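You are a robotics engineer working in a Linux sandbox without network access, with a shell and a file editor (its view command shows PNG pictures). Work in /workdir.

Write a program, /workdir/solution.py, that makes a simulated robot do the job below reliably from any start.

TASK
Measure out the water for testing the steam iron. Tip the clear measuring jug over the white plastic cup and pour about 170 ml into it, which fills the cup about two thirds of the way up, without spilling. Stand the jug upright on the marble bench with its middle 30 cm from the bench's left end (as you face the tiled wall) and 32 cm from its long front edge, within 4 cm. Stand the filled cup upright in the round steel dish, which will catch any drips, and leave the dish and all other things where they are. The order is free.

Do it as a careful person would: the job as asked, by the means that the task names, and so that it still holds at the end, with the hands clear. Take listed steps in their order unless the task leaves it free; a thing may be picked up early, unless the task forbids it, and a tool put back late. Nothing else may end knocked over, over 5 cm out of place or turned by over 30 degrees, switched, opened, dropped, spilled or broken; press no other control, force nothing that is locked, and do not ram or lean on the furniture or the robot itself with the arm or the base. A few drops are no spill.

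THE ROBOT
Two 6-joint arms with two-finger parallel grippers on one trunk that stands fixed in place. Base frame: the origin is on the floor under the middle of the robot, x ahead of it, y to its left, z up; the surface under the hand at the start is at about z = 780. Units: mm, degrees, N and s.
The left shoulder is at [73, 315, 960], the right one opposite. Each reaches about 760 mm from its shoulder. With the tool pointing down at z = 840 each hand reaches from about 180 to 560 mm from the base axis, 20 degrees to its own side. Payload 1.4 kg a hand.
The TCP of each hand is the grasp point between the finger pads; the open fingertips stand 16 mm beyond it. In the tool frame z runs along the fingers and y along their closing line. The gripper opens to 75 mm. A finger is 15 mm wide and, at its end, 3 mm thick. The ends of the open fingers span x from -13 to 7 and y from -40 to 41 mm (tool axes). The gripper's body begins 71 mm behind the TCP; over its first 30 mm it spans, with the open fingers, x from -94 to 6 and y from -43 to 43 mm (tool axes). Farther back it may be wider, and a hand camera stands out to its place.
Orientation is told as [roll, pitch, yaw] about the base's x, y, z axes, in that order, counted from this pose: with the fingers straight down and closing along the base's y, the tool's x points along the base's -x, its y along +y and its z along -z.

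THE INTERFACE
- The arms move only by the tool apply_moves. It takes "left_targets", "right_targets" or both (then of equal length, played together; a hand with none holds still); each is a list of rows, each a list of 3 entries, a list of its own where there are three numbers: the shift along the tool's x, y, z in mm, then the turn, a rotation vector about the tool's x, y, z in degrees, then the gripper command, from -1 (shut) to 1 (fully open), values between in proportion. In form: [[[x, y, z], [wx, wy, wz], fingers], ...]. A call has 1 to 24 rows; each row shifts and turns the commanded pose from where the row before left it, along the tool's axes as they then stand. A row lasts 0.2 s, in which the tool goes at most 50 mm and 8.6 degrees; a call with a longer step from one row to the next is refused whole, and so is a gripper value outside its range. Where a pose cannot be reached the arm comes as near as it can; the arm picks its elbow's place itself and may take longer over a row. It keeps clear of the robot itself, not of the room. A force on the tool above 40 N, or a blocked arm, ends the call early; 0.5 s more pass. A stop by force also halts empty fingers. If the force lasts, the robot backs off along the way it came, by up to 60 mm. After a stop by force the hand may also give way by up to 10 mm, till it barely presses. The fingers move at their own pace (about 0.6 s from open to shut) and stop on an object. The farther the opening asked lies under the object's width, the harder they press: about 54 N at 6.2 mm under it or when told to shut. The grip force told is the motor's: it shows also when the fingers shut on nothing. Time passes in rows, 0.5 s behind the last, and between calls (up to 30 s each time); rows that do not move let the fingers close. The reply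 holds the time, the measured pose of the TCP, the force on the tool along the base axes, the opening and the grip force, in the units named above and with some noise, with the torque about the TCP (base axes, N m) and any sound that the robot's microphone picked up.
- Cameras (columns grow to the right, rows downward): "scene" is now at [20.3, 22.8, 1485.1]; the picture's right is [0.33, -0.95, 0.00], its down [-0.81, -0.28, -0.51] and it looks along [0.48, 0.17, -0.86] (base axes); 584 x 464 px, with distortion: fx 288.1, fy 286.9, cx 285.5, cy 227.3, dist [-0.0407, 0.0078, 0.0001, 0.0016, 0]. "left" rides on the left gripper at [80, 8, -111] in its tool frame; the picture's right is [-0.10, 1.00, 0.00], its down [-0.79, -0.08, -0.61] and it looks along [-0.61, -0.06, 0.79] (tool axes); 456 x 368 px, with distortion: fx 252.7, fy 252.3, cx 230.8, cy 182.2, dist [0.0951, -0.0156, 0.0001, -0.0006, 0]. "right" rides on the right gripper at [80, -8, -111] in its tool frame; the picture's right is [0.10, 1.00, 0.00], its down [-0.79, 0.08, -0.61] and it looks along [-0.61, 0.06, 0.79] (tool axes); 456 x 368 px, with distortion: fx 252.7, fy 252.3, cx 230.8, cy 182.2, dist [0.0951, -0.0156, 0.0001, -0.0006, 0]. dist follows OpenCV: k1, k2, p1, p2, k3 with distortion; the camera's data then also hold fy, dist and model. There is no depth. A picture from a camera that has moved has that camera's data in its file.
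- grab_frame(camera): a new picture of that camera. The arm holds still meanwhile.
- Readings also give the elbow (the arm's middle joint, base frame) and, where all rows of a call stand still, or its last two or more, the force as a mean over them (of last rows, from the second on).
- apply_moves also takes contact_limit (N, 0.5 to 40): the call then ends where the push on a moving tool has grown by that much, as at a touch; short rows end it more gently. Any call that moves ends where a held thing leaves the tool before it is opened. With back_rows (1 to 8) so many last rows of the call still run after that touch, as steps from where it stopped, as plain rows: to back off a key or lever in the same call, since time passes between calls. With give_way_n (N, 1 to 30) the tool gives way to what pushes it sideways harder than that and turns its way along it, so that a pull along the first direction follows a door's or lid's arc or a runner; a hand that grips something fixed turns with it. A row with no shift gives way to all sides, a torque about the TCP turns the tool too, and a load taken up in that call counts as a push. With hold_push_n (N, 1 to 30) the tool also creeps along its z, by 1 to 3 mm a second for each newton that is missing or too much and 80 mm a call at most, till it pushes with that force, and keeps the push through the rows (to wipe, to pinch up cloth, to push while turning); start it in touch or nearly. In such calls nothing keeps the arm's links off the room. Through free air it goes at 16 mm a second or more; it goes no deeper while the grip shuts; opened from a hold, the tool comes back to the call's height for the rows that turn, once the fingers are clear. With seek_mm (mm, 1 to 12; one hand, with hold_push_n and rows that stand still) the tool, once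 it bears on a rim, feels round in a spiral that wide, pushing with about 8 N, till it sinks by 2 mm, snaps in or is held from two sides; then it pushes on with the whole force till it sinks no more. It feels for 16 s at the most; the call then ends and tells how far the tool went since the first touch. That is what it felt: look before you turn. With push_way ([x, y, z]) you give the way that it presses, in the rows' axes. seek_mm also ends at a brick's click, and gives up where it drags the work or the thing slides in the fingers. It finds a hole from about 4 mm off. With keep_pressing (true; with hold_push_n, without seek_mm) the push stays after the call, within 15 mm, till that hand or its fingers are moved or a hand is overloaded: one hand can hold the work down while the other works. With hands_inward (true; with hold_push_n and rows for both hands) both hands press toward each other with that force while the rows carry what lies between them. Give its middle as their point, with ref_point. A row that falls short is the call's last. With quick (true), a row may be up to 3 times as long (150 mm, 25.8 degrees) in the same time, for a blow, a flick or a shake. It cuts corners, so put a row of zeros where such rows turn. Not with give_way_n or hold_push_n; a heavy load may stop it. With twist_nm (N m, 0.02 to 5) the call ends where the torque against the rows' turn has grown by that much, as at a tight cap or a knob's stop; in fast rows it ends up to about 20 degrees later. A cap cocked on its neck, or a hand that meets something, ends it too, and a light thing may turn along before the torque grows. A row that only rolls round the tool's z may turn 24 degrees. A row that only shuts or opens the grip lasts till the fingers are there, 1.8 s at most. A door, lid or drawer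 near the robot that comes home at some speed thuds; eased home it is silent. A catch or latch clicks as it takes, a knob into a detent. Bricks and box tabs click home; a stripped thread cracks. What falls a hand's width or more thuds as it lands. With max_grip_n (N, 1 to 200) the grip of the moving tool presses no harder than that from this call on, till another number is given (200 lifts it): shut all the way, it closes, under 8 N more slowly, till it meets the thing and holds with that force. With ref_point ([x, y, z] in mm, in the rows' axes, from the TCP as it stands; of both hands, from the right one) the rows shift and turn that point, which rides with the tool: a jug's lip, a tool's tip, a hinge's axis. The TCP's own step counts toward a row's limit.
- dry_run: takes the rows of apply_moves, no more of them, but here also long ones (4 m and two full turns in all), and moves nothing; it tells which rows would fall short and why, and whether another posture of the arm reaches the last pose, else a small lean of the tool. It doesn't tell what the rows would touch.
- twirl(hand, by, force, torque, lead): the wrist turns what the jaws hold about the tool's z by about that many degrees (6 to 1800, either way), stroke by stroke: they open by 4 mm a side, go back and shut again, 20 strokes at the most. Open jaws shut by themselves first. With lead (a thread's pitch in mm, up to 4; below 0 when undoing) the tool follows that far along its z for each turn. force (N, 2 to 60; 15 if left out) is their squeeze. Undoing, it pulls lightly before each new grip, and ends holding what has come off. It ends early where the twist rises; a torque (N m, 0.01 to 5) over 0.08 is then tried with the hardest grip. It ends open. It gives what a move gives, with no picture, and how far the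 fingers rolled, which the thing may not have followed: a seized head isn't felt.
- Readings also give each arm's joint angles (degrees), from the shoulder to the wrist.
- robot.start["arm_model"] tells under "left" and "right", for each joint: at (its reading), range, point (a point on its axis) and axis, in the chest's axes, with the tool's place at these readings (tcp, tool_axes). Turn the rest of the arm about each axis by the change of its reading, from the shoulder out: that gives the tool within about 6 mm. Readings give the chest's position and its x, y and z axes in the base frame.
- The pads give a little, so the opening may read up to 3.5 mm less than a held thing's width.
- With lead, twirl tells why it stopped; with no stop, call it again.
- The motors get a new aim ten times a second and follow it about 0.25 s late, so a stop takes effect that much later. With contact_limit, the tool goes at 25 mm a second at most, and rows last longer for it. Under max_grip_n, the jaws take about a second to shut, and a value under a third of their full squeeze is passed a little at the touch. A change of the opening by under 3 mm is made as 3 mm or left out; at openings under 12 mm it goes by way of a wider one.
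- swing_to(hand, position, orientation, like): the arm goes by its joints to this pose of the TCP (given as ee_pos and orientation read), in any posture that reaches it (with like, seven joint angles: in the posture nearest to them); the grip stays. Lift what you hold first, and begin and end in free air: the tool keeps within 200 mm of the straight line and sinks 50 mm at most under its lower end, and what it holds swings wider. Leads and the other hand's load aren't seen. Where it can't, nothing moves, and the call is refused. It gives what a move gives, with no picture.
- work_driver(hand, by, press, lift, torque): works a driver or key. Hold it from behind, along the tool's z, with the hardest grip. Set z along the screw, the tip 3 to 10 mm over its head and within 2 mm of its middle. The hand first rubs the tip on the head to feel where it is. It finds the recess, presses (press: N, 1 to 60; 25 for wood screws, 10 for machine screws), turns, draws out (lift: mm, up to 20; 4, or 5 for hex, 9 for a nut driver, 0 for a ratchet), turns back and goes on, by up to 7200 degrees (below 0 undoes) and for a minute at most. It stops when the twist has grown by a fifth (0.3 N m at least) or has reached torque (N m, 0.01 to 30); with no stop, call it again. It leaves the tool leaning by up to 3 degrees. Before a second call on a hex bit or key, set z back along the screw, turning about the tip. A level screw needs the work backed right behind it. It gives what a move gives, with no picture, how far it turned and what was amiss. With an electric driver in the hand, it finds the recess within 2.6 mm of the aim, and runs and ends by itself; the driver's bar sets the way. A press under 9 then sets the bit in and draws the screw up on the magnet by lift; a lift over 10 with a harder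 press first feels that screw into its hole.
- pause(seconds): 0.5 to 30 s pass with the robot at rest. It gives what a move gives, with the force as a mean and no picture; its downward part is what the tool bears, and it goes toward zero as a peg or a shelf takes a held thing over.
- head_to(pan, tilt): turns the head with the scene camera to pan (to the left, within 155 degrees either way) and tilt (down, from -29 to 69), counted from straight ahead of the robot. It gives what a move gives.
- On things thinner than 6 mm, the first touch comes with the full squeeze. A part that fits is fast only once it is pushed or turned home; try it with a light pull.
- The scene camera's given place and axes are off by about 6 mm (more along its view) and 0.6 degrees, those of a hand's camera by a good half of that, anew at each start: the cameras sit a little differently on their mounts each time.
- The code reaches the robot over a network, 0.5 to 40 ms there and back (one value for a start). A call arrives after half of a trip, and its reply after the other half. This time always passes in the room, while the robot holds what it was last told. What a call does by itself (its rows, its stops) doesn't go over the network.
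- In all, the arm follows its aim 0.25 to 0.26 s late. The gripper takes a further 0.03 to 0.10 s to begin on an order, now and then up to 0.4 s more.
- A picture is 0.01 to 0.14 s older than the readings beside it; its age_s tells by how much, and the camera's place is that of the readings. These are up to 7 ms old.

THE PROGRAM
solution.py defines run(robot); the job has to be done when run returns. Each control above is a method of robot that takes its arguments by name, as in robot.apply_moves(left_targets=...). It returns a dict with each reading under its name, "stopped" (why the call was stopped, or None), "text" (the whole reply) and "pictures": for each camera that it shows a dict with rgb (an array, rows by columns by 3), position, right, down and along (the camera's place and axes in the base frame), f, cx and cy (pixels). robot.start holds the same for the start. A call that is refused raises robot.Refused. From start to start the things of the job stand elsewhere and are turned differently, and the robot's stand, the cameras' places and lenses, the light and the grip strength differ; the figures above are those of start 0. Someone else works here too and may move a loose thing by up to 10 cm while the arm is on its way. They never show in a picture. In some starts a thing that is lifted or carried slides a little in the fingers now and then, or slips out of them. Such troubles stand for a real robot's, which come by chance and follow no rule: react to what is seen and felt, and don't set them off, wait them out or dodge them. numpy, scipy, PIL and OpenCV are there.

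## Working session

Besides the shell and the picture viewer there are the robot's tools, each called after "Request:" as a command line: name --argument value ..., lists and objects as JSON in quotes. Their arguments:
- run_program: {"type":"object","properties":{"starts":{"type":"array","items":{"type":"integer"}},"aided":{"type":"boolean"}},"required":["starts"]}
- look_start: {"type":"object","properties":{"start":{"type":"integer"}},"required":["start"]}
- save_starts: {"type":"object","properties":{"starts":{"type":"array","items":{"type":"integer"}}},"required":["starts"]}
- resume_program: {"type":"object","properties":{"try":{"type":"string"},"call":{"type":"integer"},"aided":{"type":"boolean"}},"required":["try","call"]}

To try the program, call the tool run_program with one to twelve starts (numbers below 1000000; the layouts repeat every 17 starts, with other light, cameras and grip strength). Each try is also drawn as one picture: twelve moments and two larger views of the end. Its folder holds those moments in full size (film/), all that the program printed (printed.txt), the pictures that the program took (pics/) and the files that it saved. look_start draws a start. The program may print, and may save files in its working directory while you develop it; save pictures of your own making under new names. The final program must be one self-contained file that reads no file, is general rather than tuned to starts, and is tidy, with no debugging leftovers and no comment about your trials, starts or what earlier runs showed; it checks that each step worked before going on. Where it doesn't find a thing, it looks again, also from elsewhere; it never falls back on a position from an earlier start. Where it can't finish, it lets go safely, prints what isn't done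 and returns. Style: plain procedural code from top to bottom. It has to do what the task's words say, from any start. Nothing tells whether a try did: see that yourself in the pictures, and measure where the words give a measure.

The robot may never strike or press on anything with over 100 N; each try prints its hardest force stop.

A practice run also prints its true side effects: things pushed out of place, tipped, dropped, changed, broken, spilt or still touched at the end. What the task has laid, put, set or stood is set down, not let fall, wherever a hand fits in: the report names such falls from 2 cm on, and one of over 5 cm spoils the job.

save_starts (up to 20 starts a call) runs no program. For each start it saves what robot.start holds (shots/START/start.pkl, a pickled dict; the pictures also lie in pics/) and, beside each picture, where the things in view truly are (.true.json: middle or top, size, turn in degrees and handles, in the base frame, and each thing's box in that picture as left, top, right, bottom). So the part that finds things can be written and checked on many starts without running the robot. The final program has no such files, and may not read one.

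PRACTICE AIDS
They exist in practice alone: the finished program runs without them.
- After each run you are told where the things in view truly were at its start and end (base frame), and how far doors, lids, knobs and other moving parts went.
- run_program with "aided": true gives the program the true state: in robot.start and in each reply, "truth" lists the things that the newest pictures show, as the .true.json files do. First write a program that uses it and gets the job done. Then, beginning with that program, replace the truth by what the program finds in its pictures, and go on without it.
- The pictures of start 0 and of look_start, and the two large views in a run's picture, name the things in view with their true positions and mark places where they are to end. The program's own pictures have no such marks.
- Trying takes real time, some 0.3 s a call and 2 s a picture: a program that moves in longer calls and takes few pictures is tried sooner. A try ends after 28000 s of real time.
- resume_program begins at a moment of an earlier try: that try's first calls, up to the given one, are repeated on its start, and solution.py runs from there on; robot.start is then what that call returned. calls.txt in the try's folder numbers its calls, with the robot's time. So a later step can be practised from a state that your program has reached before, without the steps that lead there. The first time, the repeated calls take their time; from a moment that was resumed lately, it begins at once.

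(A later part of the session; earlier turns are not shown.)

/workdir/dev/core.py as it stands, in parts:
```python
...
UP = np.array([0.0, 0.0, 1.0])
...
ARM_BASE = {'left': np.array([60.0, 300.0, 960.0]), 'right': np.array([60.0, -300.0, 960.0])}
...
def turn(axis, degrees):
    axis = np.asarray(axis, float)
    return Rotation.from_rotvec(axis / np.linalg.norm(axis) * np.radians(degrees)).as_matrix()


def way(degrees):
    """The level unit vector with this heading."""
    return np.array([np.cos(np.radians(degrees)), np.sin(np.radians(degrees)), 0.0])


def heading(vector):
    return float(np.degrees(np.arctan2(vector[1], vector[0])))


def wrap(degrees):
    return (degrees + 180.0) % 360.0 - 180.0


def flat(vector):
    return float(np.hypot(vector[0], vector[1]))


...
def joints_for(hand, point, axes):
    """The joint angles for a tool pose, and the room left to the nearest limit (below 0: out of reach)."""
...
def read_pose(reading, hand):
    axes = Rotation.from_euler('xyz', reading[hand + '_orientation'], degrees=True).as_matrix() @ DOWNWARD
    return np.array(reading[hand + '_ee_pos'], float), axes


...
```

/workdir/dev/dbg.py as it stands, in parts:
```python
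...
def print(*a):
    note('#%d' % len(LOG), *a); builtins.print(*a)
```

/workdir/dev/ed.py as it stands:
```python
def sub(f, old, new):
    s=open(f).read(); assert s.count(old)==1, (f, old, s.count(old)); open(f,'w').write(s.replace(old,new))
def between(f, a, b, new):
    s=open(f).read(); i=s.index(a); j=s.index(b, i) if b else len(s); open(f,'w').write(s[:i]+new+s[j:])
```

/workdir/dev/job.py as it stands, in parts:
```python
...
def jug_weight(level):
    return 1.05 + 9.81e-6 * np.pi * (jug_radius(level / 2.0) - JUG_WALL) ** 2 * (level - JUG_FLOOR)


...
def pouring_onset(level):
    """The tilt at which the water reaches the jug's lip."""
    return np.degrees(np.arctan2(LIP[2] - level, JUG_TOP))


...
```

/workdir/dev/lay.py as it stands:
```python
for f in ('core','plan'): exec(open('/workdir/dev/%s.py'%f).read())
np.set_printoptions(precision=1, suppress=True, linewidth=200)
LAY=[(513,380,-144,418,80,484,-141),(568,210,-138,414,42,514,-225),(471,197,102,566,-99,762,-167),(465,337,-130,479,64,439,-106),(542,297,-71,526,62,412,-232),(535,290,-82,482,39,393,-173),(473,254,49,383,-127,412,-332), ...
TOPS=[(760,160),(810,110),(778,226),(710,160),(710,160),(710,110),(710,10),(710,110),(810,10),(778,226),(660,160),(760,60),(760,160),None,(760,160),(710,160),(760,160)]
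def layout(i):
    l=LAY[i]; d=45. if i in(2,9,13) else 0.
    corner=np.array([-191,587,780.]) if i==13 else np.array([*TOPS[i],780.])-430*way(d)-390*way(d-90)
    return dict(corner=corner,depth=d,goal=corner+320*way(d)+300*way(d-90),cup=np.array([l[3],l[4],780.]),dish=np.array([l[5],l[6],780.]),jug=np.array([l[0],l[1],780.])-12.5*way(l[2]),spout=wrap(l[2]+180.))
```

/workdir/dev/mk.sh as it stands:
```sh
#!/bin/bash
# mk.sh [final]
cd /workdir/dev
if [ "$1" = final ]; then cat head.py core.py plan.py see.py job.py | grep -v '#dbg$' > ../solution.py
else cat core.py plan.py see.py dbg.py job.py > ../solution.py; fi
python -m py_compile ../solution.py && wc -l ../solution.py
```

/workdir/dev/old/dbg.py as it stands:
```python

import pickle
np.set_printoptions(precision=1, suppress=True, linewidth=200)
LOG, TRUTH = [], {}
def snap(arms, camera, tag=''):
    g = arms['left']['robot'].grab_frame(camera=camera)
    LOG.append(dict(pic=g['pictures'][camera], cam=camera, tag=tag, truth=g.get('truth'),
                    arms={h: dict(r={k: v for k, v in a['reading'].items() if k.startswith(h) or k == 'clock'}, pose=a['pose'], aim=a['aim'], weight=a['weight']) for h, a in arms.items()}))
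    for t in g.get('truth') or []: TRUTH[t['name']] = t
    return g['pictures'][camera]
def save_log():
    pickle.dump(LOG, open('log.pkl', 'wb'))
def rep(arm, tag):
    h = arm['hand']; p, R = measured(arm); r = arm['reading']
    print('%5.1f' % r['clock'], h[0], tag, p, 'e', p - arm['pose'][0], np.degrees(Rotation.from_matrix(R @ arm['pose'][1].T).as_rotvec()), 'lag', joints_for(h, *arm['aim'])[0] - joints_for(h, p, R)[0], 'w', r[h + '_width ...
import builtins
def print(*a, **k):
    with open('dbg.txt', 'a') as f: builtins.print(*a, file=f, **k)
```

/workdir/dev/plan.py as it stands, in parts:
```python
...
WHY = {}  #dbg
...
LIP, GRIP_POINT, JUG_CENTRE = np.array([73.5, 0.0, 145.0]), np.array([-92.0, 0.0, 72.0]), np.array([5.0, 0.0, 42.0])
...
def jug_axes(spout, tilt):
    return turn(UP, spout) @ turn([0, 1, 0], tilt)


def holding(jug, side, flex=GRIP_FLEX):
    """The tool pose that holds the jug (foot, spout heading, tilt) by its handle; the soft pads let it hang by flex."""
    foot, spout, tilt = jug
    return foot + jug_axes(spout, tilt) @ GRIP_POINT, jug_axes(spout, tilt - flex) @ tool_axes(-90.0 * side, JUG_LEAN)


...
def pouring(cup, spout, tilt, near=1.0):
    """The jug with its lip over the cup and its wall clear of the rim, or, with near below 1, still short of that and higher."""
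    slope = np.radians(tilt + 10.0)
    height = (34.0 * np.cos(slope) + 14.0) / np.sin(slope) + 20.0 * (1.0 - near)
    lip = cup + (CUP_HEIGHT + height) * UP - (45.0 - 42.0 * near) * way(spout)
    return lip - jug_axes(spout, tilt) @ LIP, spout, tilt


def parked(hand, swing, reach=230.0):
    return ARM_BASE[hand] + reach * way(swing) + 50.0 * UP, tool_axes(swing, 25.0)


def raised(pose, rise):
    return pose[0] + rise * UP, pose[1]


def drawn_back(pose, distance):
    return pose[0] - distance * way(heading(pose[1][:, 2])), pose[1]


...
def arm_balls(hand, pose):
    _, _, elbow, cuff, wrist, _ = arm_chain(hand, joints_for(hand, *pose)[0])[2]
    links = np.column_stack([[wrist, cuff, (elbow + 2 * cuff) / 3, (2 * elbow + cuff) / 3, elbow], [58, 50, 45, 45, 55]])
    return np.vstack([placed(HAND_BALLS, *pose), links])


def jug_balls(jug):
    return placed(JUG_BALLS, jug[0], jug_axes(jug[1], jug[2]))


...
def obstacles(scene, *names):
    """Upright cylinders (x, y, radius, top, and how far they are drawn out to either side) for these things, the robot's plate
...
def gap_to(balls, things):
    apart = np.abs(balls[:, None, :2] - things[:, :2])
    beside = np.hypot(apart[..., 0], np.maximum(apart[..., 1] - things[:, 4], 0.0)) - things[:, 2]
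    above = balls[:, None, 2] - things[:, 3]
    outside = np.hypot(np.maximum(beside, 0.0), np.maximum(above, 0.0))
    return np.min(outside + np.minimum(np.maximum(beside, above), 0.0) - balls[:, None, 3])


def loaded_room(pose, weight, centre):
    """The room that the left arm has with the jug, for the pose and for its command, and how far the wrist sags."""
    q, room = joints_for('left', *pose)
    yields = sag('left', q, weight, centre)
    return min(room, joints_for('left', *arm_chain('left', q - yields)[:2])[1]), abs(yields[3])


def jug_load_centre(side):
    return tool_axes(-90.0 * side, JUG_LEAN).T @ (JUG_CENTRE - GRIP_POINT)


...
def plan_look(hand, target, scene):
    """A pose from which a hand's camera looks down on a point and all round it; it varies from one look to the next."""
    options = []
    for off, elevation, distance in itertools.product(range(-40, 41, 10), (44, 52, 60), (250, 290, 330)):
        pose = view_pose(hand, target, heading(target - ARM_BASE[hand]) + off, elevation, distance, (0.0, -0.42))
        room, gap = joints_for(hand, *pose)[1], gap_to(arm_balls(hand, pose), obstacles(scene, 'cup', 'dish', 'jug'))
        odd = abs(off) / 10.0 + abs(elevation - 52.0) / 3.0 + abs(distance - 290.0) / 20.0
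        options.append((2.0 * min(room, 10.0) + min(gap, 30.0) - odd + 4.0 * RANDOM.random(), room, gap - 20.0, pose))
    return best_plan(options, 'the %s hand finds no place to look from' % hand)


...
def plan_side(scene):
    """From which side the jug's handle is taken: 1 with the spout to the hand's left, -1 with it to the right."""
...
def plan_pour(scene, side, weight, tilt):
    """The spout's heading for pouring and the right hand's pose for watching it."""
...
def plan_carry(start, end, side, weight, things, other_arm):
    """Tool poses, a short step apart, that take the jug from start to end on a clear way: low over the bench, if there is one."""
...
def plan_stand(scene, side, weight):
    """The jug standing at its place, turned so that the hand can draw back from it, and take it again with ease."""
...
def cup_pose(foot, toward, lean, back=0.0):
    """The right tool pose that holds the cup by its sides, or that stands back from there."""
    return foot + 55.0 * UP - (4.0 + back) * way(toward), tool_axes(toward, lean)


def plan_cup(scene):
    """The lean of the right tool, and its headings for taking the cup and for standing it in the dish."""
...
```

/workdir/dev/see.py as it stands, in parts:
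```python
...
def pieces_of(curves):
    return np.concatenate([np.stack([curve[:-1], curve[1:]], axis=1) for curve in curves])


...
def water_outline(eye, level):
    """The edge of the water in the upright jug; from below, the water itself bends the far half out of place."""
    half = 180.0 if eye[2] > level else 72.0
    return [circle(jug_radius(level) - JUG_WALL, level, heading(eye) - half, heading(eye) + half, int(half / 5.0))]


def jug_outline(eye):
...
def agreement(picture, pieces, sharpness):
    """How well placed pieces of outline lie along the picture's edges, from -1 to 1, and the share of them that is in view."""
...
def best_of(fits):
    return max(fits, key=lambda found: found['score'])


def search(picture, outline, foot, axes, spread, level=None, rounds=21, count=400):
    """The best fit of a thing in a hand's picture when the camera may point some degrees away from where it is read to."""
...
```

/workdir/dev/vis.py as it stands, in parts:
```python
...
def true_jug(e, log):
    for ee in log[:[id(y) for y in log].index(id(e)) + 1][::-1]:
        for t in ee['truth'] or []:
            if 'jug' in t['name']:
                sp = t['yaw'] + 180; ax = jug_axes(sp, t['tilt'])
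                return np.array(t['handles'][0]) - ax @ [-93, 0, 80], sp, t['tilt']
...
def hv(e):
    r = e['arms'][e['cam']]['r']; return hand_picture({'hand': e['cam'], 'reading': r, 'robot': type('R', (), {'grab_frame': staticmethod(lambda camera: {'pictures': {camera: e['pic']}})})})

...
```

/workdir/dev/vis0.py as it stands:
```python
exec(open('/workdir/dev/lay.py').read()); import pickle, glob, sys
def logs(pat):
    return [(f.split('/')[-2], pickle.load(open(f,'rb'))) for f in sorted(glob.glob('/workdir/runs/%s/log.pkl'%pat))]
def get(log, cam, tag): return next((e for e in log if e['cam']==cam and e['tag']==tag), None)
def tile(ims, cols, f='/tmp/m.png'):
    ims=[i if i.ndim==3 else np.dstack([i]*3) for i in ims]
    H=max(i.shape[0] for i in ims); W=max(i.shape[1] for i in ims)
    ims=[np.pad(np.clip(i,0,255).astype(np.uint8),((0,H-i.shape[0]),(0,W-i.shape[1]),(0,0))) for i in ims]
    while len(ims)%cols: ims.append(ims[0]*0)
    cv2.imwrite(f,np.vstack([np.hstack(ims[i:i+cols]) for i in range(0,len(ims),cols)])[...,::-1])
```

```bash
cd /workdir/dev; python - <<'E'
from ed import *
sub('plan.py', "itertools.product(range(-40, 41, 10), (44, 52, 60), (250, 290, 330)):", "itertools.product(range(-40, 41, 10), (28, 36, 44, 52, 60), (250, 290, 330, 370)):")
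E
cat > cov.py <<'E'
exec(open('/workdir/dev/vis.py').read())
import collections
rng = np.random.default_rng(int(sys.argv[2]) if len(sys.argv) > 2 else 0)
def jolt(r):
    return r * np.sqrt(rng.uniform(0.15, 1)) * way(rng.uniform(0, 360))
def valid(S):
    for n, r in (('jug', 55), ('cup', 35), ('dish', 70)):
        d = S[n] - S['corner']
        if d @ way(S['depth']) < r or d @ way(S['depth'] - 90) < r: return False
    h = S['jug'] + GRIP_POINT[0] * way(S['spout'])
    return flat(S['jug'] - S['cup']) > 110 and flat(S['jug'] - S['dish']) > 150 and flat(S['cup'] - S['dish']) > 120 and flat(h - S['cup']) > 60
def trial(S):
    out = {}
    try:
        p = plan_look('left', S['jug'] + 80 * UP, S); out['look'] = joints_for('left', *p)[1]
        side = plan_side(S)
        pose = holding((S['jug'], S['spout'], 0.0), side, 0.0)
        out['grip'] = min(joints_for('left', *q)[1] for q in (pose, drawn_back(pose, 58)))
        out['gripgap'] = gap_to(np.vstack([arm_balls('left', q) for q in (pose, drawn_back(pose, 58))]), obstacles(S, 'cup', 'dish'))
        w = jug_weight(80.0); on = pouring_onset(80.0)
        out['lift'] = loaded_room(raised(pose, 42), w, jug_load_centre(side))[0]
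        spout, watch = plan_pour(S, side, w, on)
        end = pouring(S['cup'], spout, on - 17, 0.0)
        plan_carry((S['jug'] + 42 * UP, S['spout'], 0.0), end, side, w, obstacles(S, 'cup', 'dish'), arm_balls('right', watch)); out['c1'] = WHY['carry']
        S2 = dict(S); S2['jug'], S2['spout'], _ = plan_stand(S, side, w - 1.7)
        out['standgap'] = gap_to(jug_balls((S2['jug'], S2['spout'], 0.0)), obstacles(S, 'cup', 'dish'))
        plan_carry(end, (S2['jug'] + 42 * UP, S2['spout'], 0.0), side, w - 1.7, obstacles(S, 'cup', 'dish'), arm_balls('right', parked('right', -80))); out['c2'] = WHY['carry']
        lean, take, put = plan_cup(S2)
        for n, foot, toward in (('take', S['cup'], take), ('put', S['dish'] + 14 * UP, put)):
            out[n] = min(joints_for('right', *cup_pose(foot + r * UP, toward, lean))[1] for r in (0, 80))
    except Trouble as t:
        out['FAIL'] = str(t)
    return out
import re
def bad(o):
    b = [k + ' %.0f' % v for k, v in o.items() if not isinstance(v, str) and v < 0]
    for k in ('c1', 'c2'):
        if k in o:
            g, r = map(int, re.search(r'gap(-?\d+) room(-?\d+)', o[k]).groups())
            if g < 5 or r < 0: b.append(k + ' ' + o[k])
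    return b + ([o['FAIL']] if 'FAIL' in o else [])
what = sys.argv[1]; n = 0; nb = 0; nf = 0
for i in range(17):
    S0 = layout(i)
    for k in range(5):
        for _ in range(100):
            S = dict(S0)
            if what == 'goal':
                S['jug'], S['spout'], _ = plan_stand(S0, plan_side(S0), 6.0)
                S['jug'] = S['jug'] + (45 * way(heading(S['jug'] - ARM_BASE['left'])) if k == 0 else jolt(45)); S['spout'] += rng.uniform(-12, 12)
            else: S[what] = S[what] + jolt(100)
            if valid(S): break
        o = trial(S); n += 1; b = bad(o); nb += bool(b); nf += 'FAIL' in o
        if b: print(i, what, (S[what if what != 'goal' else 'jug'])[:2].round(), b, flush=True)
print(what, n, 'doubtful', nb, 'fail', nf)
E
(timeout 550 python cov.py goal > /tmp/c1.txt 2>&1 &  timeout 550 python cov.py jug > /tmp/c2.txt 2>&1; wait); cat /tmp/c1.txt /tmp/c2.txt
```

```text
Traceback (most recent call last):
  File "/workdir/dev/cov.py", line 53, in <module>
    o = trial(S); n += 1; b = bad(o); nb += bool(b); nf += 'FAIL' in o
  File "/workdir/dev/cov.py", line 20, in trial
    w = jug_weight(80.0); on = pouring_onset(80.0)
        ^^^^^^^^^^
NameError: name 'jug_weight' is not defined
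Traceback (most recent call last):
  File "/workdir/dev/cov.py", line 53, in <module>
    o = trial(S); n += 1; b = bad(o); nb += bool(b); nf += 'FAIL' in o
  File "/workdir/dev/cov.py", line 20, in trial
    w = jug_weight(80.0); on = pouring_onset(80.0)
        ^^^^^^^^^^
NameError: name 'jug_weight' is not defined
```

```bash
cd /workdir/dev; sed -i "1a exec(''.join(l for l in open('/workdir/dev/job.py') if not l.endswith('#dbg\\\\n')))" cov.py; head -3 cov.py; export OMP_NUM_THREADS=1 OPENBLAS_NUM_THREADS=1; (timeout 550 python cov.py goal > /tmp/c1.txt 2>&1 &  timeout 550 python cov.py jug > /tmp/c2.txt 2>&1; wait); cat /tmp/c1.txt /tmp/c2.txt
```

```text
exec(open('/workdir/dev/vis.py').read())
exec(''.join(l for l in open('/workdir/dev/job.py') if not l.endswith('#dbg\n')))
import collections
goal 85 doubtful 0 fail 0
0 jug [513. 470.] ['grip -1']
1 jug [532. 153.] ['gripgap -7']
3 jug [392. 313.] ['the handle of the jug is out of reach']
7 jug [600. 171.] ['the handle of the jug is out of reach']
10 jug [519. 247.] ['the handle of the jug is out of reach']
10 jug [365. 297.] ['the handle of the jug is out of reach']
12 jug [423. 370.] ['grip -3']
13 jug [217. 540.] ['gripgap -1']
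15 jug [400. 328.] ['the handle of the jug is out of reach']
15 jug [362. 198.] ['the handle of the jug is out of reach']
15 jug [411. 300.] ['the handle of the jug is out of reach']
15 jug [387. 308.] ['the handle of the jug is out of reach']
jug 85 doubtful 12 fail 8
```

```bash
cd /workdir/dev; export OMP_NUM_THREADS=1 OPENBLAS_NUM_THREADS=1; (timeout 550 python cov.py cup > /tmp/c1.txt 2>&1 &  timeout 550 python cov.py dish > /tmp/c2.txt 2>&1; wait); cat /tmp/c1.txt /tmp/c2.txt; cd ../runs; grep -l -E "MOVED|not seen where|has been moved" 0*/dbg.txt 0*/printed.txt 2>/dev/null
```

```text
1 cup [454. 120.] ['the handle of the jug is out of reach']
2 cup [ 624. -147.] ['the cup stands where the jug cannot be tipped over it']
4 cup [548. 129.] ['gripgap -1']
9 cup [ 628. -116.] ['the cup stands where the jug cannot be tipped over it']
9 cup [ 627. -104.] ['the cup stands where the jug cannot be tipped over it']
9 cup [ 674. -125.] ['the cup stands where the jug cannot be tipped over it']
9 cup [645. -86.] ['the cup stands where the jug cannot be tipped over it']
10 cup [443. 129.] ['the handle of the jug is out of reach']
15 cup [428.  22.] ['grip -0']
15 cup [438.  55.] ['grip -0']
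15 cup [428. -87.] ['grip -0']
15 cup [449.  63.] ['grip -0']
15 cup [477.  20.] ['grip -0']
cup 85 doubtful 13 fail 7
2 dish [ 806. -155.] ['put -14']
2 dish [794. -95.] ['put -15']
2 dish [ 802. -190.] ['put -14']
2 dish [ 806. -137.] ['put -16']
2 dish [ 787. -205.] ['put -14']
9 dish [ 794. -200.] ['put -14']
9 dish [ 817. -244.] ['put -14']
9 dish [ 793. -234.] ['put -14']
15 dish [ 480. -237.] ['grip -0']
15 dish [ 379. -290.] ['grip -0']
15 dish [ 380. -195.] ['grip -0']
15 dish [ 364. -169.] ['grip -0']
15 dish [ 464. -250.] ['grip -0']
dish 85 doubtful 13 fail 0
044_start1/dbg.txt
045_start1/dbg.txt
046_start1/dbg.txt
047_start15/dbg.txt
047_start16/dbg.txt
044_start1/printed.txt
045_start1/printed.txt
046_start1/printed.txt
047_start15/printed.txt
047_start16/printed.txt
```

```bash
cd /workdir/dev; python - <<'E'
exec(open('lay.py').read())
import glob, re
n = 0
for f in sorted(glob.glob('../runs/0[4-6]*/dbg.txt')):
    s = int(f.split('start')[1].split('/')[0]); S = layout(s % 17); L = open(f).read().splitlines()
    seen = {}
    for l in L:
        if l.startswith('jug off') and seen.get('_'): break
        if l.startswith('jug off'): seen['_'] = 1; continue
        m = re.search(r'scan (\w+) .*?\[\s*(-?[\d.]+),?\s+(-?[\d.]+),?\s+[\d.]+\s*\]', l)
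        if m and '_' not in seen: seen[m.group(1)] = np.array([float(m.group(2)), float(m.group(3))])
    seen.pop('_', None)
    if not seen: continue
    n += 1
    d = {k: round(float(np.linalg.norm(v - S[k][:2]))) for k, v in seen.items()}
    if max(d.values()) > 22: print(f.split('/')[2], d)
print(n)
E
grep -h -E "MOVED|not seen where|has been moved" ../runs/04[4-7]_start*/dbg.txt | sort | uniq -c; grep -A3 -E "^over" ../runs/046_start1/dbg.txt | head; grep -E "over 0" ../runs/046_start1/dbg.txt | head -5
```

```text
046_start9 {'dish': 23, 'cup': 20, 'jug': 20}
047_start13 {'dish': 7, 'cup': 7, 'jug': 510}
057_start36 {'dish': 23, 'cup': 19, 'jug': 18}
059_start36 {'dish': 23, 'cup': 19, 'jug': 17}
060_start44 {'jug': 102}
063_start57 {'dish': 5, 'cup': 32, 'jug': 203}
99
      1 #10 A step did not work: the jug is not seen where it stood
      2 #11 A step did not work: the jug is not seen where it stood
      1 #12 A step did not work: the jug is not seen where it stood
      2 #13 A step did not work: the jug is not seen where it stood
      1 #14 A step did not work: the jug is not seen where it stood
      2 #15 A step did not work: the jug is not seen where it stood
      1 #2 A step did not work: the jug is not seen where it stood
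      1 #26 A step did not work: the dish is not seen where it stood
      1 #31 A step did not work: the dish is not seen where it stood
      1 #36 A step did not work: the dish is not seen where it stood
      1 #4 A step did not work: the jug is not seen where it stood
      1 #41 A step did not work: the dish is not seen where it stood
      1 #46 A step did not work: the dish is not seen where it stood
      1 #47 A step did not work: the dish is not seen where it stood
      2 #5 A step did not work: the jug is not seen where it stood
      1 #51 A step did not work: the dish is not seen where it stood
      1 #52 A step did not work: the dish is not seen where it stood
      1 #56 A step did not work: the dish is not seen where it stood
      1 #57 A step did not work: the dish is not seen where it stood
      1 #6 A step did not work: the jug is not seen where it stood
      1 #61 A step did not work: the dish is not seen where it stood
      1 #62 A step did not work: the dish is not seen where it stood
      1 #66 A step did not work: the dish is not seen where it stood
      1 #67 A step did not work: the dish is not seen where it stood
      2 #7 A step did not work: the jug is not seen where it stood
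      1 #72 A step did not work: the dish is not seen where it stood
      1 #8 A step did not work: the jug is not seen where it stood
      2 #9 A step did not work: the jug is not seen where it stood
over 0.22 [ -3.4 -13.6 -10.9] -140.80 87.86
#2 A step did not work: the jug is not seen where it stood
scan dish (([ 498.2, -225.7,  779.2]), (0.79), None)
scan cup (([399.2,  42.3, 779.7]), (0.5), None)
--
over 0.21 [ -4.5 -14.2  -8.7] -140.30 87.68
#4 A step did not work: the jug is not seen where it stood
scan dish (([ 498.5, -225.9,  778.9]), (0.79), None)
scan cup (([399.4,  42.4, 779.4]), (0.5), None)
--
over 0.22 [ -3.4 -13.6 -10.9] -140.80 87.86
over 0.21 [ -4.5 -14.2  -8.7] -140.30 87.68
over 0.21 [ -6.3 -15.2  -9.8] -140.17 89.23
over 0.21 [ -3.7 -13.7 -11.4] -140.44 83.94
over 0.22 [ -0.1 -11.7 -12. ] -140.19 85.97
```

```bash
cd /workdir/dev; ./mk.sh; cat dbg.py
```

```text
1316 ../solution.py


import pickle, builtins, sys, traceback
np.set_printoptions(precision=1, suppress=True, linewidth=200)
LOG, TRUTH, LAST = [], {}, {}
NAMES = {'jug': 'measuring jug', 'cup': 'plastic cup', 'dish': 'steel parts dish'}
class spy:
    def __init__(s, robot):
        s.r = robot; LAST.update(robot.start)
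    def __getattr__(s, name):
        f = getattr(s.r, name)
        if name in ('start', 'Refused'): return f
        def g(**k):
            r = f(**k)
            if name == 'grab_frame':
                cam = k['camera']; st = [x.name for x in traceback.extract_stack()]
                LOG.append(dict(pic=r['pictures'][cam], cam=cam, tag=' '.join(n for n in st if n in ('survey', 'serve_jug', 'serve_cup', 'close_in', 'pour', 'lower_jug')), truth=r.get('truth'),
                                arms={h: dict(r={k: v for k, v in LAST.items() if k.startswith(h) or k == 'clock'}) for h in HANDS}))
                for t in r.get('truth') or []: TRUTH[t['name']] = t
            else:
                LAST.update(r)
                with open('replies.txt', 'a') as f2: builtins.print(name, {a: b for a, b in k.items() if 'targets' not in a and a != 'like'}, [x.name for x in traceback.extract_stack()][-5:-1], r['text'].replace('\n', ' | '), file=f2)
                if r.get('stopped'): note('STOP', name, r['stopped'])
            return r
        return g
def finish():
    pickle.dump(LOG, open('log.pkl', 'wb'))
def rv(A, B): return Rotation.from_matrix(A @ B.T).as_rotvec(degrees=True)
def rep(arm, tag):
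    h = arm['hand']; p, R = measured(arm); r = arm['reading']
    note('%5.1f' % r['clock'], h[0], tag, p, 'e', p - arm['pose'][0], rv(R, arm['pose'][1]), 'trim', arm['trim'], 'w', r[h + '_width'])
def note(*a, off=None, **k):
    with open('dbg.txt', 'a') as f: builtins.print(*[str(x).replace('array', '').replace('np.float64', '').replace('np.float32', '') if not isinstance(x, float) else '%.2f' % x for x in a], file=f, **k)
def print(*a):
    note('#%d' % len(LOG), *a); builtins.print(*a)
```

Request:
run_program --starts '[126,131]' --aided true

```text
start 126: the program ran to its end; ended at 409 s after 269 calls; force stops 0; side effects: none; picture: runs/070_start126/film.png
truly, at the start (base frame, mm): measuring jug middle [514.0, 200.0, 852.0], turned -80.0 degrees; plastic cup middle [469.0, 2.0, 830.0], turned 72.0 degrees; marble bench top top [710.0, 110.0, 780.0], turned -90.0 degrees; screw dish top [442.0, -240.0, 794.0], turned 147.0 degrees; steel parts dish middle [442.0, -240.0, 801.0], turned 147.0 degrees
truly, at the end (base frame, mm): measuring jug middle [595.0, 202.0, 852.0], turned -105.0 degrees; plastic cup middle [446.0, -246.0, 844.0], turned 68.0 degrees; marble bench top top [710.0, 110.0, 780.0], turned -90.0 degrees; screw dish top [442.0, -240.0, 794.0], turned 147.0 degrees
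truly, parts that move: large fibre router front antenna turns from 4 (shut) to 95 (open) degrees: 4.4 at the start, 4.4 to 4.4 on the way, 4.4 at the end; bit case lid turns from 0 (shut) to 165 (open) degrees: -0 at the start, -0 to -0 on the way, -0 at the end
A step did not work: the left hand does not see clearly what it is to take
A step did not work: the left hand does not see clearly what it is to take
A step did not work: the left hand does not see clearly what it is to take
A step did not work: the jug is not where it should be beside the cup

start 131: the program ran to its end; ended at 303 s after 202 calls; force stops 0; side effects: none; picture: runs/070_start131/film.png
truly, at the start (base frame, mm): measuring jug middle [512.0, 399.0, 852.0], turned 133.0 degrees; plastic cup middle [427.0, 83.0, 830.0], turned 139.0 degrees; marble bench top top [760.0, 160.0, 780.0], turned -90.0 degrees; screw dish top [434.0, -165.0, 794.0], turned -87.0 degrees; steel parts dish middle [434.0, -165.0, 801.0], turned -87.0 degrees
truly, at the end (base frame, mm): measuring jug middle [650.0, 252.0, 852.0], turned 93.0 degrees; plastic cup middle [433.0, -174.0, 844.0], turned 145.0 degrees; marble bench top top [760.0, 160.0, 780.0], turned -90.0 degrees; screw dish top [434.0, -165.0, 794.0], turned -87.0 degrees
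truly, parts that move: large fibre router front antenna turns from 4 (shut) to 95 (open) degrees: 4.4 at the start, 4.4 to 4.4 on the way, 4.4 at the end
A step did not work: the left hand lost its hold
A step did not work: the cup has slid in the fingers
```

```bash
cd /workdir/runs; grep -v -E "^scan|^t " 070_start126/dbg.txt | cut -c1-210 | head -60; echo ======; grep -v -E "^scan|^t " 070_start131/dbg.txt | cut -c1-200 | head -30
```

```text
jug off [-93.    6.2   0. ] cup off [ 30.5 243.2   0. ]
[0.49 0.47 0.47 0.47] over 0.49 [ -6.6 -11.1   9.4] 102.37 82.34
[0.32 0.32 0.32 0.27] [0.32 0.32 0.32 0.27] close 80.00 0.32 [  5.6  -5.7 -11.1] [-2.2 -1.7  1. ] 82.82
#3 A step did not work: the left hand does not see clearly what it is to take
jug off [-83.5   1.3   0. ] cup off [ 30.1 243.7   0. ]
[0.48 0.47 0.47 0.47] over 0.49 [ -9.1 -11.4   9.2] 102.51 82.44
[0.34 0.35 0.34 0.35] [0.34 0.35 0.34 0.35] close 80.00 0.35 [ 4.6 -5.2 -9.7] [-1.7 -2.   0.5] 83.86
#6 A step did not work: the left hand does not see clearly what it is to take
jug off [-84.2   0.7   0. ] cup off [ 29.  243.3   0. ]
[0.51 0.52 0.52 0.17] over 0.5 [-6.9 -9.1  7.7] 102.30 82.50
[0.34 0.32 0.32 0.32] [0.34 0.32 0.31 0.32] close 80.00 0.34 [  0.8  -6.7 -11.9] [-3.1 -2.2 -3.9] 80.17
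#9 A step did not work: the left hand does not see clearly what it is to take
jug off [-84.    1.2   0. ] cup off [ 29.5 243.5   0. ]
[0.48 0.46 0.47 0.47] over 0.48 [ -8.  -11.3   9.4] 102.40 82.68
[0.37 0.37 0.37 0.37] [0.37 0.37 0.37 0.37] close 80.00 0.37 [  5.2  -6.8 -10.9] [-2.4 -2.1  1.9] 83.07
close 42.00 0.37 [ 0.1 -1.3 -0.8] [-0.7 -0.3  0.4] 82.02
148.3 l grasp [530.6 119.7 862.3] e [ 0.5 -0.9  1. ] [ 0.3 -0.2 -0.5] trim [ 0.7  0.3 -0.1  0.7  0.5  0. ] w 9.70
[0.66 0.66 0.28 0.20] watch 0.66 [-23.8  -4.3  -0.1] [1. 2. 0.] onset 47.01
167.8 l lifted [528.4 123.4 895.2] e [-1.7  2.8 -8.1] [ 0.8  1.4 -0.2] trim [ 0.  -0.3 -0.3 -0.1  0.7  0.1] w 9.30
-4 -3 -2 -1 1 -0 -1 0 -4 -3 -2 -3 1 -0 L42 b[0, -105, 0] gap28 room12
[0.53 0.53 0.53 0.53] [0.53 0.53 0.53 0.53]    jug 0.53 cup 0.72 lip [-50.3 -11.4  83.2] rot [ 4.4 -1.8 -5.1] 
   jug 0.50 cup 0.72 lip [-41.   -0.5  82.5] rot [ 0.8 -0.2 -0. ] 
   jug 0.48 cup 0.71 lip [-26.3   6.9  62.2] rot [-0.7  0.3 -1.4] 
   jug 0.51 cup 0.70 lip [-6.   3.5 52.3] rot [-0.5  0.2 -0.5] 
WIDTH 9.70 8.70 57.80 [-1.3  0.7  0.3]
  then 8.70 58.00 [-0.7  1.2  0.2]
-4 -0 -1 -1 -1 0 -2 0 -1 2 1 1 1 L42 b[0, -105, 0] gap28 room12
218.1 l touched [569.2 119.  872.8] e [ 4.8 -2.2 11.5] [-1.1 -1.7  0.1] trim [ 0.  -0.1 -0.4 -1.2  0.3  0.3] w 8.40
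219.6 l lowered [570.1 119.6 872.9] e [ 5.7 -1.6 10.1] [ 0.4 -2.6  0.3] trim [ 0. -0. -0. -0.  0.  0.] w 8.40
TRUE [[590.0, 201.0, 862.0], -110.0, 14] slid True
#23 A step did not work: the jug is not where it should be beside the cup
jug off [-12.    6.1   0. ] cup off [ 29.5 243.5   0. ]
[0.54 0.54 0.54 0.30] over 0.55 [ -5.9 -10.8   9.6] 95.72 83.04
[0.38 0.37 0.38 0.38] [0.38 0.37 0.38 0.38] close 80.00 0.38 [  2.8  -6.4 -10. ] [-2.2 -2.4 -0.8] 83.03
close 42.00 0.36 [-0.7 -1.3 -3.4] [-0.  -1.3 -1.7] 81.34
257.6 l grasp [584.6 122.8 863.6] e [-0.4 -0.8  0.4] [ 0.8 -0.1 -0.4] trim [-0.   0.4 -0.1 -0.4  0.  -0. ] w 9.70
[0.68 0.67 0.29 0.20] watch 0.68 [-23.5  -4.6   0.3] [1. 2. 0.] onset 47.32
275.3 l lifted [582.3 123.3 896. ] e [-2.7 -0.3 -9.2] [ 0.3  1.5 -0.3] trim [-0.  -0.4 -0.3 -0.8  0.7 -0. ] w 9.70
-3 -5 -3 -2 -0 -1 -0 -1 -2 -5 -4 -2 -0 -2 L42 b[0, -105, 0] gap22 room14
[0.48 0.48 0.48 0.52] [0.48 0.48 0.48 0.52]    jug 0.52 cup 0.72 lip [-50.3  -0.4  81.2] rot [ 0.9 -2.   0.2] 
   jug 0.50 cup 0.72 lip [-43.3   6.5  81. ] rot [ 0.8 -0.6  1. ] 
   jug 0.46 cup 0.72 lip [-26.4  11.7  59.8] rot [0.7 0.7 0.4] 
   jug 0.49 cup 0.70 lip [-6.   1.4 57.2] rot [-0.9  0.1 -0.4] 
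   jug 0.52 cup 0.69 lip [-2.  -1.  52.2] rot [ 0.2 -0.1  0.5] 
wl 0.13 wl 0.13 t 294.1 tilt 41.3 meas 41.2 vol 0 rate 1    jug 0.50 cup 0.68 lip [-3.   3.7 43.7] rot [-0.1 -0.   0.8] 
wl 0.16 t 295.2 tilt 42.7 meas 43.1 vol 0 rate 1    jug 0.47 cup 0.67 lip [-5.4  2.7 39. ] rot [-1.5  0.1 -0.4] 
wl 0.14 t 296.3 tilt 44.1 meas 44.3 vol 0 rate 1    jug 0.47 cup 0.67 lip [-4.   2.3 40.8] rot [-1.6  0.  -0.2] 
wl 0.12 t 297.3 tilt 45.5 meas 45.4 vol 0 rate 1    jug 0.50 cup 0.67 lip [-3.   2.4 41.5] rot [-1.6 -0.4  0.5] 
wl 0.12 t 298.3 tilt 46.9 meas 46.7 vol 0 rate 1    jug 0.52 cup 0.66 lip [-1.8  1.9 38.1] rot [-0.   0.5  0.6] 
wl 0.14 t 299.4 tilt 48.3 meas 48.3 vol 0 rate 1    jug 0.52 cup 0.64 lip [-1.9  1.5 38.1] rot [-1.1  0.   0.4] 
wl 0.19 t 300.4 tilt 49.7 meas 50.0 vol 0 rate 1    jug 0.52 cup 0.62 lip [-2.1  2.8 36.7] rot [0.6 0.2 1. ] 
wl 0.53 t 301.5 tilt 51.1 meas 50.5 vol 33 rate 15    jug 0.50 cup 0.61 lip [ 0.3 -0.5 39.4] rot [0.8 0.4 1.8] 
wl 0.52 t 302.5 tilt 52.5 meas 51.5 vol 48 rate 23    jug 0.52 cup 0.60 lip [ 0.9  0.7 41.2] rot [ 0.7 -0.2  2.2] 
wl 0.54 t 303.5 tilt 53.8 meas 53.3 vol 72 rate 20    jug 0.51 cup 0.59 lip [-2.2 -0.4 36.4] rot [-1.1  0.1  2.5] 
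wl 0.65 t 304.5 tilt 54.7 meas 54.5 vol 97 rate 25    jug 0.52 cup 0.59 lip [-3.8 -2.4 33.2] rot [-1.3 -0.4  1. ] 
wl 0.66 t 305.5 tilt 55.3 meas 54.4 vol 123 rate 25    jug 0.50 cup 0.60 lip [-1.6 -2.  35.6] rot [-1.7 -0.1  1.9] 
wl 0.66 t 306.6 tilt 55.6 meas 55.4 vol 138 rate 19    jug 0.51 cup 0.59 lip [ 0.4 -0.2 35.4] rot [-0.4 -0.8  1.2] 
wl 0.73 t 307.5 tilt 56.0 meas 55.7 vol 156 rate 16 sleep 0.53 wl 0.88 
POURED vol 175 cup 0.69 hold [4.  4.1 7.5] offset [-20.  -11.3  11.2]
-1 -0 -0 -1 -2 -1 -1 -2 1 -0 -1 1 0 L42 b[0, -105, 0] gap24 room12
======
jug off [-138.6  136.9    0. ] cup off [ -6.8 251.1   0. ]
[0.58 0.57 0.58 0.25] over 0.63 [ 7.7 -1.4  8.4] -51.82 82.43
[0.55 0.56 0.55 0.55] [0.57 0.56 0.56 0.55] close 80.00 0.57 [-5.2 11.9 -4.5] [-0.7 -1.5  3.8] 80.93
close 42.00 0.63 [-1.3  5.3  1.5] [ 1.5 -0.2 -2.1] 81.06
 41.8 l grasp [458.3 459.8 862.6] e [-0.4  0.9  0.1] [-0.1 -0.1 -0.1] trim [-0.3  0.4 -0.5  0.1 -1.2  0.2] w 9.80
[0.66 0.66 0.65 0.17] watch 0.66 [-1.9  3.1 -0.3] [-0.8 -0.9  0.1] onset 47.45
 57.3 l lifted [454.6 454.8 892.7] e [ -4.1  -4.1 -11.8] [-1.1  2.7 -0.7] trim [-0.  -0.3 -0.5 -1.9  0.1  0.2] w 9.60
2 -4 STOP swing_to stopped (left hand): the held thing left the tool; the commanded pose is now the measured one
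WIDTH 9.80 0.00 40.60 [-11.5  23.6  21.8]
  then 0.00 40.50 [-12.5  22.3  18.9]
#6 A step did not work: the left hand lost its hold
jug off [-77.4 122.    0. ] cup off [ -6.6 251.1   0. ]
[0.61 0.59 0.59 0.20] over 0.57 [ 1.6 -3.4  9.9] -103.58 83.08
[0.52 0.52 0.51 0.53] [0.52 0.53 0.52 0.53] close 80.00 0.53 [ -0.9  17.2 -22.6] [ 2.3 -4.5  2.1] 80.47
close 42.00 0.58 [1.3 0.1 0.5] [0.6 0.4 0.1] 79.87
113.9 l grasp [585.  463.2 872.2] e [ 1.1 -0.6  2.3] [-1.1 -0.2  0.3] trim [-0.9  0.5 -0.3  0.3 -0.7  0.2] w 9.80
[0.64 0.64 0.64 0.20] watch 0.64 [-2.   3.  -0.5] [-0.7 -0.8  0.5] onset 47.97
129.5 l lifted [581.1 460.1 901.7] e [ -2.8  -3.7 -10.2] [-0.4  1.6 -0.4] trim [-0.1 -0.5 -0.3 -0.7 -0.9  0. ] w 9.60
8 -3 1 1 2 1 3 -11 -5 -2 0 L42 b[0, 0, 0] gap53 room19
[0.38 0.37 0.21 0.38] [0.38 0.37 0.21 0.37]    jug 0.38 cup 0.64 lip [-46.5   3.7  89.2] rot [-2.6 -5.1 -1.4] 
   jug 0.38 cup 0.65 lip [-45.7   4.1  78. ] rot [-0.5  0.3 -0.2] 
   jug 0.35 cup 0.64 lip [-23.8   0.1  66.9] rot [ 0.9 -0.6  0.7] 
   jug 0.37 cup 0.64 lip [-6.3 -4.3 56.4] rot [-0.9 -0.5 -0.6] 
   jug 0.39 cup 0.65 lip [-4.3  0.7 47.4] rot [-0.1 -0.2  0.5] 
wl 0.17 wl 0.21 t 146.3 tilt 42.0 meas 41.5 vol 0 rate 1    jug 0.41 cup 0.63 lip [-4.5 -4.3 42.1] rot [ 0.2 -1.3  0.2] 
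wl 0.23 t 147.5 tilt 43.4 meas 43.1 vol 0 rate 1    jug 0.39 cup 0.62 lip [-3.1 -2.7 39.4] rot [-0.1 -1.4  0. ] 
wl 0.21 t 148.6 tilt 44.8 meas 44.4 vol 0 rate 1    jug 0.40 cup 0.61 lip [-1.9 -1.8 40.2] rot [ 0.7 -1.4  0.5] 
wl 0.20 t 149.7 tilt 46.2 meas 46.1 vol 0 rate 1    jug 0.40 cup 0.62 lip [-3.4 -2.  37.5] rot [ 0.5 -1.5  0.6] 
wl 0.22 t 150.8 tilt 47.6 meas 47.3 vol 0 rate 1    jug 0.39 cup 0.60 lip [-2.3  0.1 37.7] rot [ 0.2 -2.1  0.7] 
wl 0.20 t 152.0 tilt 49.0 meas 48.8 vol 0 rate 1    jug 0.41 cup 0.60 lip [-4.8 -0.5 35.8] rot [ 1.2 -2.   1.1] 
```

```bash
cd /workdir/dev; cat > thr.py <<'E'
exec(open('/workdir/dev/vis.py').read())
rng = np.random.default_rng(0)
def parts(pic, f):
    eye = (pic['position'] - f['foot']) @ f['axes']; C = jug_outline(eye) + water_outline(eye, f['level'])
    out = []
    for cs in (C[:1], C[1:3], C[3:-1], C[-1:]):
        P = pieces_of(cs) @ f['axes'].T + f['foot']
        s, sh = agreement(pic, P[None], 2); out.append(float(s[0] / max(sh[0], 0.3)))
    return out
def view(e):
    pic = hv(e); return pic
rows = []
for pat in sys.argv[1:]:
  for f in sorted(glob.glob('/workdir/runs/%s/log.pkl' % pat)):
    log = pickle.load(open(f, 'rb')); name = f.split('/')[-2]
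    es = [e for e in log if e['cam'] == 'left' and 'close_in' in e['tag']]
    for e in (es[:2] if '126' not in name else es):
        pic = hv(e); point, axes = read_pose(e['arms']['left']['r'], 'left')
        tj = true_jug(e, log)
        side = 1 if wrap(tj[1] - heading(axes[:, 2])) > 0 else -1
        back = (tj[0] + jug_axes(tj[1], 0) @ GRIP_POINT - point) @ way(heading(axes[:, 2]))
        back = 42.0 if back < 52 else min((58., 64., 72., 80.), key=lambda b: abs(b - back))
        spout = heading(axes[:, 2]) + 90 * side
        foot = point + back * way(heading(axes[:, 2])) - jug_axes(spout, 0) @ GRIP_POINT
        sp = [10, 10, 10, 3, 3, 2.5, 2]
        good = search(pic, jug_outline, foot, jug_axes(spout, 0), sp, 80.0, 24, 400)
        good = best_of([good, search(pic, jug_outline, good['foot'], good['axes'], [4, 4, 4, 1.5, 1.5, 1.5, 4], good['level'], 24, 400)])
        s = '%s b%d good %.2f %s |' % (name, back, good['score'], np.round(parts(pic, good), 2).tolist())
        grip = good['foot'] + good['axes'] @ GRIP_POINT
        for k in range(3):
            d = rng.uniform(45, 100) * way(rng.uniform(0, 360)) if k < 2 else np.zeros(3)
            w = search(pic, jug_outline, good['foot'] + d, turn(UP, rng.choice([-1, 1]) * rng.uniform(25, 60) * (k == 2)) @ good['axes'], sp, good['level'], 24, 400)
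            miss = np.linalg.norm(w['foot'] + w['axes'] @ GRIP_POINT - grip)
            s += ' %s %.2f h%.2f m%d' % ('turn' if k == 2 else 'move', w['score'], parts(pic, w)[1], miss)
        print(s, flush=True)
E
export OMP_NUM_THREADS=1 OPENBLAS_NUM_THREADS=1; (timeout 560 python thr.py '070_*' '066_*' > /tmp/c1.txt 2>&1 &  timeout 560 python thr.py '065_*' > /tmp/c2.txt 2>&1; wait); cat /tmp/c1.txt /tmp/c2.txt | sed 's/_start/ /'
```

```text
070 126 b72 good 0.35 [0.2, 0.4, 0.33, 0.71] | move 0.24 h0.18 m44 move 0.37 h-0.08 m111 turn 0.35 h0.08 m81
070 126 b64 good 0.35 [0.16, 0.45, 0.33, 0.7] | move 0.28 h0.03 m105 move 0.25 h0.14 m102 turn 0.40 h0.46 m95
070 126 b64 good 0.39 [0.07, 0.32, 0.49, 0.76] | move 0.25 h0.13 m46 move 0.20 h0.42 m44 turn 0.38 h0.24 m59
070 126 b64 good 0.34 [0.2, 0.31, 0.34, 0.74] | move 0.35 h-0.11 m121 move 0.23 h0.37 m47 turn 0.33 h0.34 m78
070 126 b42 good 0.31 [0.31, 0.35, 0.24, 0.41] | move 0.22 h0.69 m36 move 0.13 h0.39 m48 turn 0.28 h0.20 m63
070 126 b64 good 0.40 [0.22, 0.38, 0.47, 0.65] | move 0.14 h0.29 m60 move 0.26 h0.32 m34 turn 0.40 h0.18 m76
070 126 b42 good 0.37 [0.17, 0.44, 0.43, 0.78] | move 0.21 h0.27 m47 move 0.27 h0.39 m29 turn 0.34 h0.31 m43
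070 131 b72 good 0.57 [0.38, 0.58, 0.63, 0.84] | move 0.35 h0.33 m45 move 0.29 h-0.02 m57 turn 0.52 h0.27 m77
070 131 b42 good 0.63 [0.46, 0.64, 0.74, 0.63] | move 0.34 h0.13 m50 move 0.36 h0.31 m53 turn 0.44 h-0.00 m68
066 39 b80 good 0.43 [0.27, 0.39, 0.45, 0.79] | move 0.34 h0.22 m126 move 0.17 h0.17 m81 turn 0.35 h0.08 m70
066 39 b42 good 0.36 [0.08, 0.53, 0.38, 0.78] | move 0.23 h-0.06 m91 move 0.31 h0.14 m105 turn 0.31 h0.53 m107
066 53 b72 good 0.65 [0.55, 0.7, 0.68, 0.58] | move 0.33 h0.39 m89 move 0.33 h0.28 m73 turn 0.47 h0.09 m55
066 53 b42 good 0.57 [0.37, 0.69, 0.66, 0.52] | move 0.28 h0.33 m80 move 0.33 h0.28 m62 turn 0.39 h0.13 m73
066 73 b72 good 0.54 [0.35, 0.54, 0.58, 0.83] | move 0.53 h0.51 m7 move 0.18 h0.28 m89 turn 0.44 h0.26 m87
066 73 b42 good 0.48 [0.28, 0.6, 0.62, 0.8] | move 0.47 h0.56 m11 move 0.20 h0.49 m41 turn 0.33 h0.12 m47
066 79 b80 good 0.53 [0.58, 0.42, 0.62, 0.37] | move 0.28 h0.19 m36 move 0.27 h0.11 m48 turn 0.39 h0.13 m50
066 79 b42 good 0.42 [0.26, 0.55, 0.62, 0.38] | move 0.18 h0.02 m101 move 0.20 h0.29 m105 turn 0.25 h0.11 m67
066 82 b72 good 0.57 [0.53, 0.52, 0.63, 0.52] | move 0.25 h0.01 m105 move 0.30 h0.18 m74 turn 0.39 h0.11 m38
066 82 b42 good 0.57 [0.52, 0.6, 0.58, 0.51] | move 0.22 h0.45 m61 move 0.28 h0.53 m40 turn 0.32 h0.17 m58
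066 83 b42 good 0.49 [0.4, 0.52, 0.52, 0.53] | move 0.28 h-0.07 m70 move 0.28 h0.00 m101 turn 0.37 h0.09 m63
066 83 b42 good 0.59 [0.49, 0.59, 0.6, 0.72] | move 0.32 h0.40 m66 move 0.29 h0.29 m55 turn 0.41 h0.19 m80
065 71 b72 good 0.57 [0.35, 0.65, 0.59, 0.79] | move 0.21 h0.06 m46 move 0.33 h0.49 m111 turn 0.40 h0.06 m67
065 71 b58 good 0.53 [0.51, 0.64, 0.64, 0.62] | move 0.27 h0.55 m93 move 0.36 h0.19 m78 turn 0.37 h0.17 m92
065 72 b72 good 0.44 [0.3, 0.46, 0.44, 0.75] | move 0.30 h-0.05 m39 move 0.27 h0.19 m55 turn 0.38 h0.10 m59
065 72 b42 good 0.40 [0.16, 0.45, 0.54, 0.82] | move 0.33 h0.20 m126 move 0.20 h0.06 m73 turn 0.26 h0.27 m75
065 73 b72 good 0.51 [0.35, 0.51, 0.53, 0.84] | move 0.35 h0.31 m15 move 0.12 h0.11 m104 turn 0.44 h0.16 m74
065 73 b42 good 0.47 [0.3, 0.55, 0.65, 0.86] | move 0.18 h0.52 m51 move 0.22 h0.26 m65 turn 0.26 h0.21 m84
065 74 b72 good 0.59 [0.5, 0.61, 0.64, 0.55] | move 0.26 h-0.01 m67 move 0.58 h0.67 m6 turn 0.46 h0.22 m41
065 74 b42 good 0.58 [0.38, 0.7, 0.65, 0.44] | move 0.30 h-0.04 m57 move 0.18 h-0.03 m68 turn 0.35 h0.20 m87
065 75 b80 good 0.53 [0.38, 0.52, 0.55, 0.84] | move 0.32 h0.28 m95 move 0.27 h0.02 m51 turn 0.49 h0.40 m80
065 75 b42 good 0.38 [0.15, 0.45, 0.42, 0.69] | move 0.31 h-0.14 m112 move 0.14 h0.14 m93 turn 0.39 h0.20 m57
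065 76 b72 good 0.54 [0.57, 0.37, 0.63, 0.55] | move 0.19 h0.29 m122 move 0.30 h0.39 m88 turn 0.46 h0.07 m88
065 76 b42 good 0.53 [0.54, 0.34, 0.67, 0.59] | move 0.24 h0.41 m124 move 0.22 h0.28 m107 turn 0.36 h0.05 m45
065 77 b80 good 0.60 [0.52, 0.66, 0.69, 0.31] | move 0.33 h0.32 m73 move 0.34 h0.42 m69 turn 0.50 h0.23 m76
065 77 b42 good 0.66 [0.52, 0.7, 0.74, 0.56] | move 0.63 h0.68 m1 move 0.18 h0.33 m72 turn 0.41 h0.15 m79
065 78 b80 good 0.59 [0.38, 0.52, 0.7, 0.87] | move 0.58 h0.48 m4 move 0.34 h0.50 m40 turn 0.54 h0.36 m45
065 78 b42 good 0.47 [0.24, 0.59, 0.54, 0.9] | move 0.32 h0.75 m41 move 0.29 h0.24 m103 turn 0.31 h0.65 m79
065 79 b72 good 0.53 [0.59, 0.41, 0.62, 0.36] | move 0.19 h0.27 m55 move 0.17 h0.21 m95 turn 0.38 h0.10 m47
065 79 b42 good 0.38 [0.3, 0.41, 0.63, 0.38] | move 0.18 h0.20 m65 move 0.30 h0.26 m67 turn 0.26 h0.14 m33
065 80 b72 good 0.55 [0.2, 0.71, 0.58, 0.92] | move 0.24 h-0.02 m64 move 0.46 h0.34 m8 turn 0.39 h0.25 m57
065 80 b42 good 0.60 [0.41, 0.63, 0.61, 0.8] | move 0.29 h0.19 m56 move 0.24 h0.01 m50 turn 0.42 h0.01 m69
065 81 b72 good 0.45 [0.34, 0.37, 0.53, 0.57] | move 0.27 h0.28 m72 move 0.22 h0.05 m118 turn 0.39 h0.10 m88
065 81 b42 good 0.48 [0.45, 0.45, 0.52, 0.47] | move 0.27 h0.25 m42 move 0.23 h0.18 m20 turn 0.37 h0.15 m58
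065 98 b72 good 0.47 [0.4, 0.42, 0.51, 0.57] | move 0.18 h0.29 m92 move 0.22 h-0.02 m74 turn 0.40 h0.16 m75
065 98 b42 good 0.54 [0.57, 0.44, 0.59, 0.58] | move 0.39 h0.28 m20 move 0.32 h0.23 m103 turn 0.40 h0.30 m55
```

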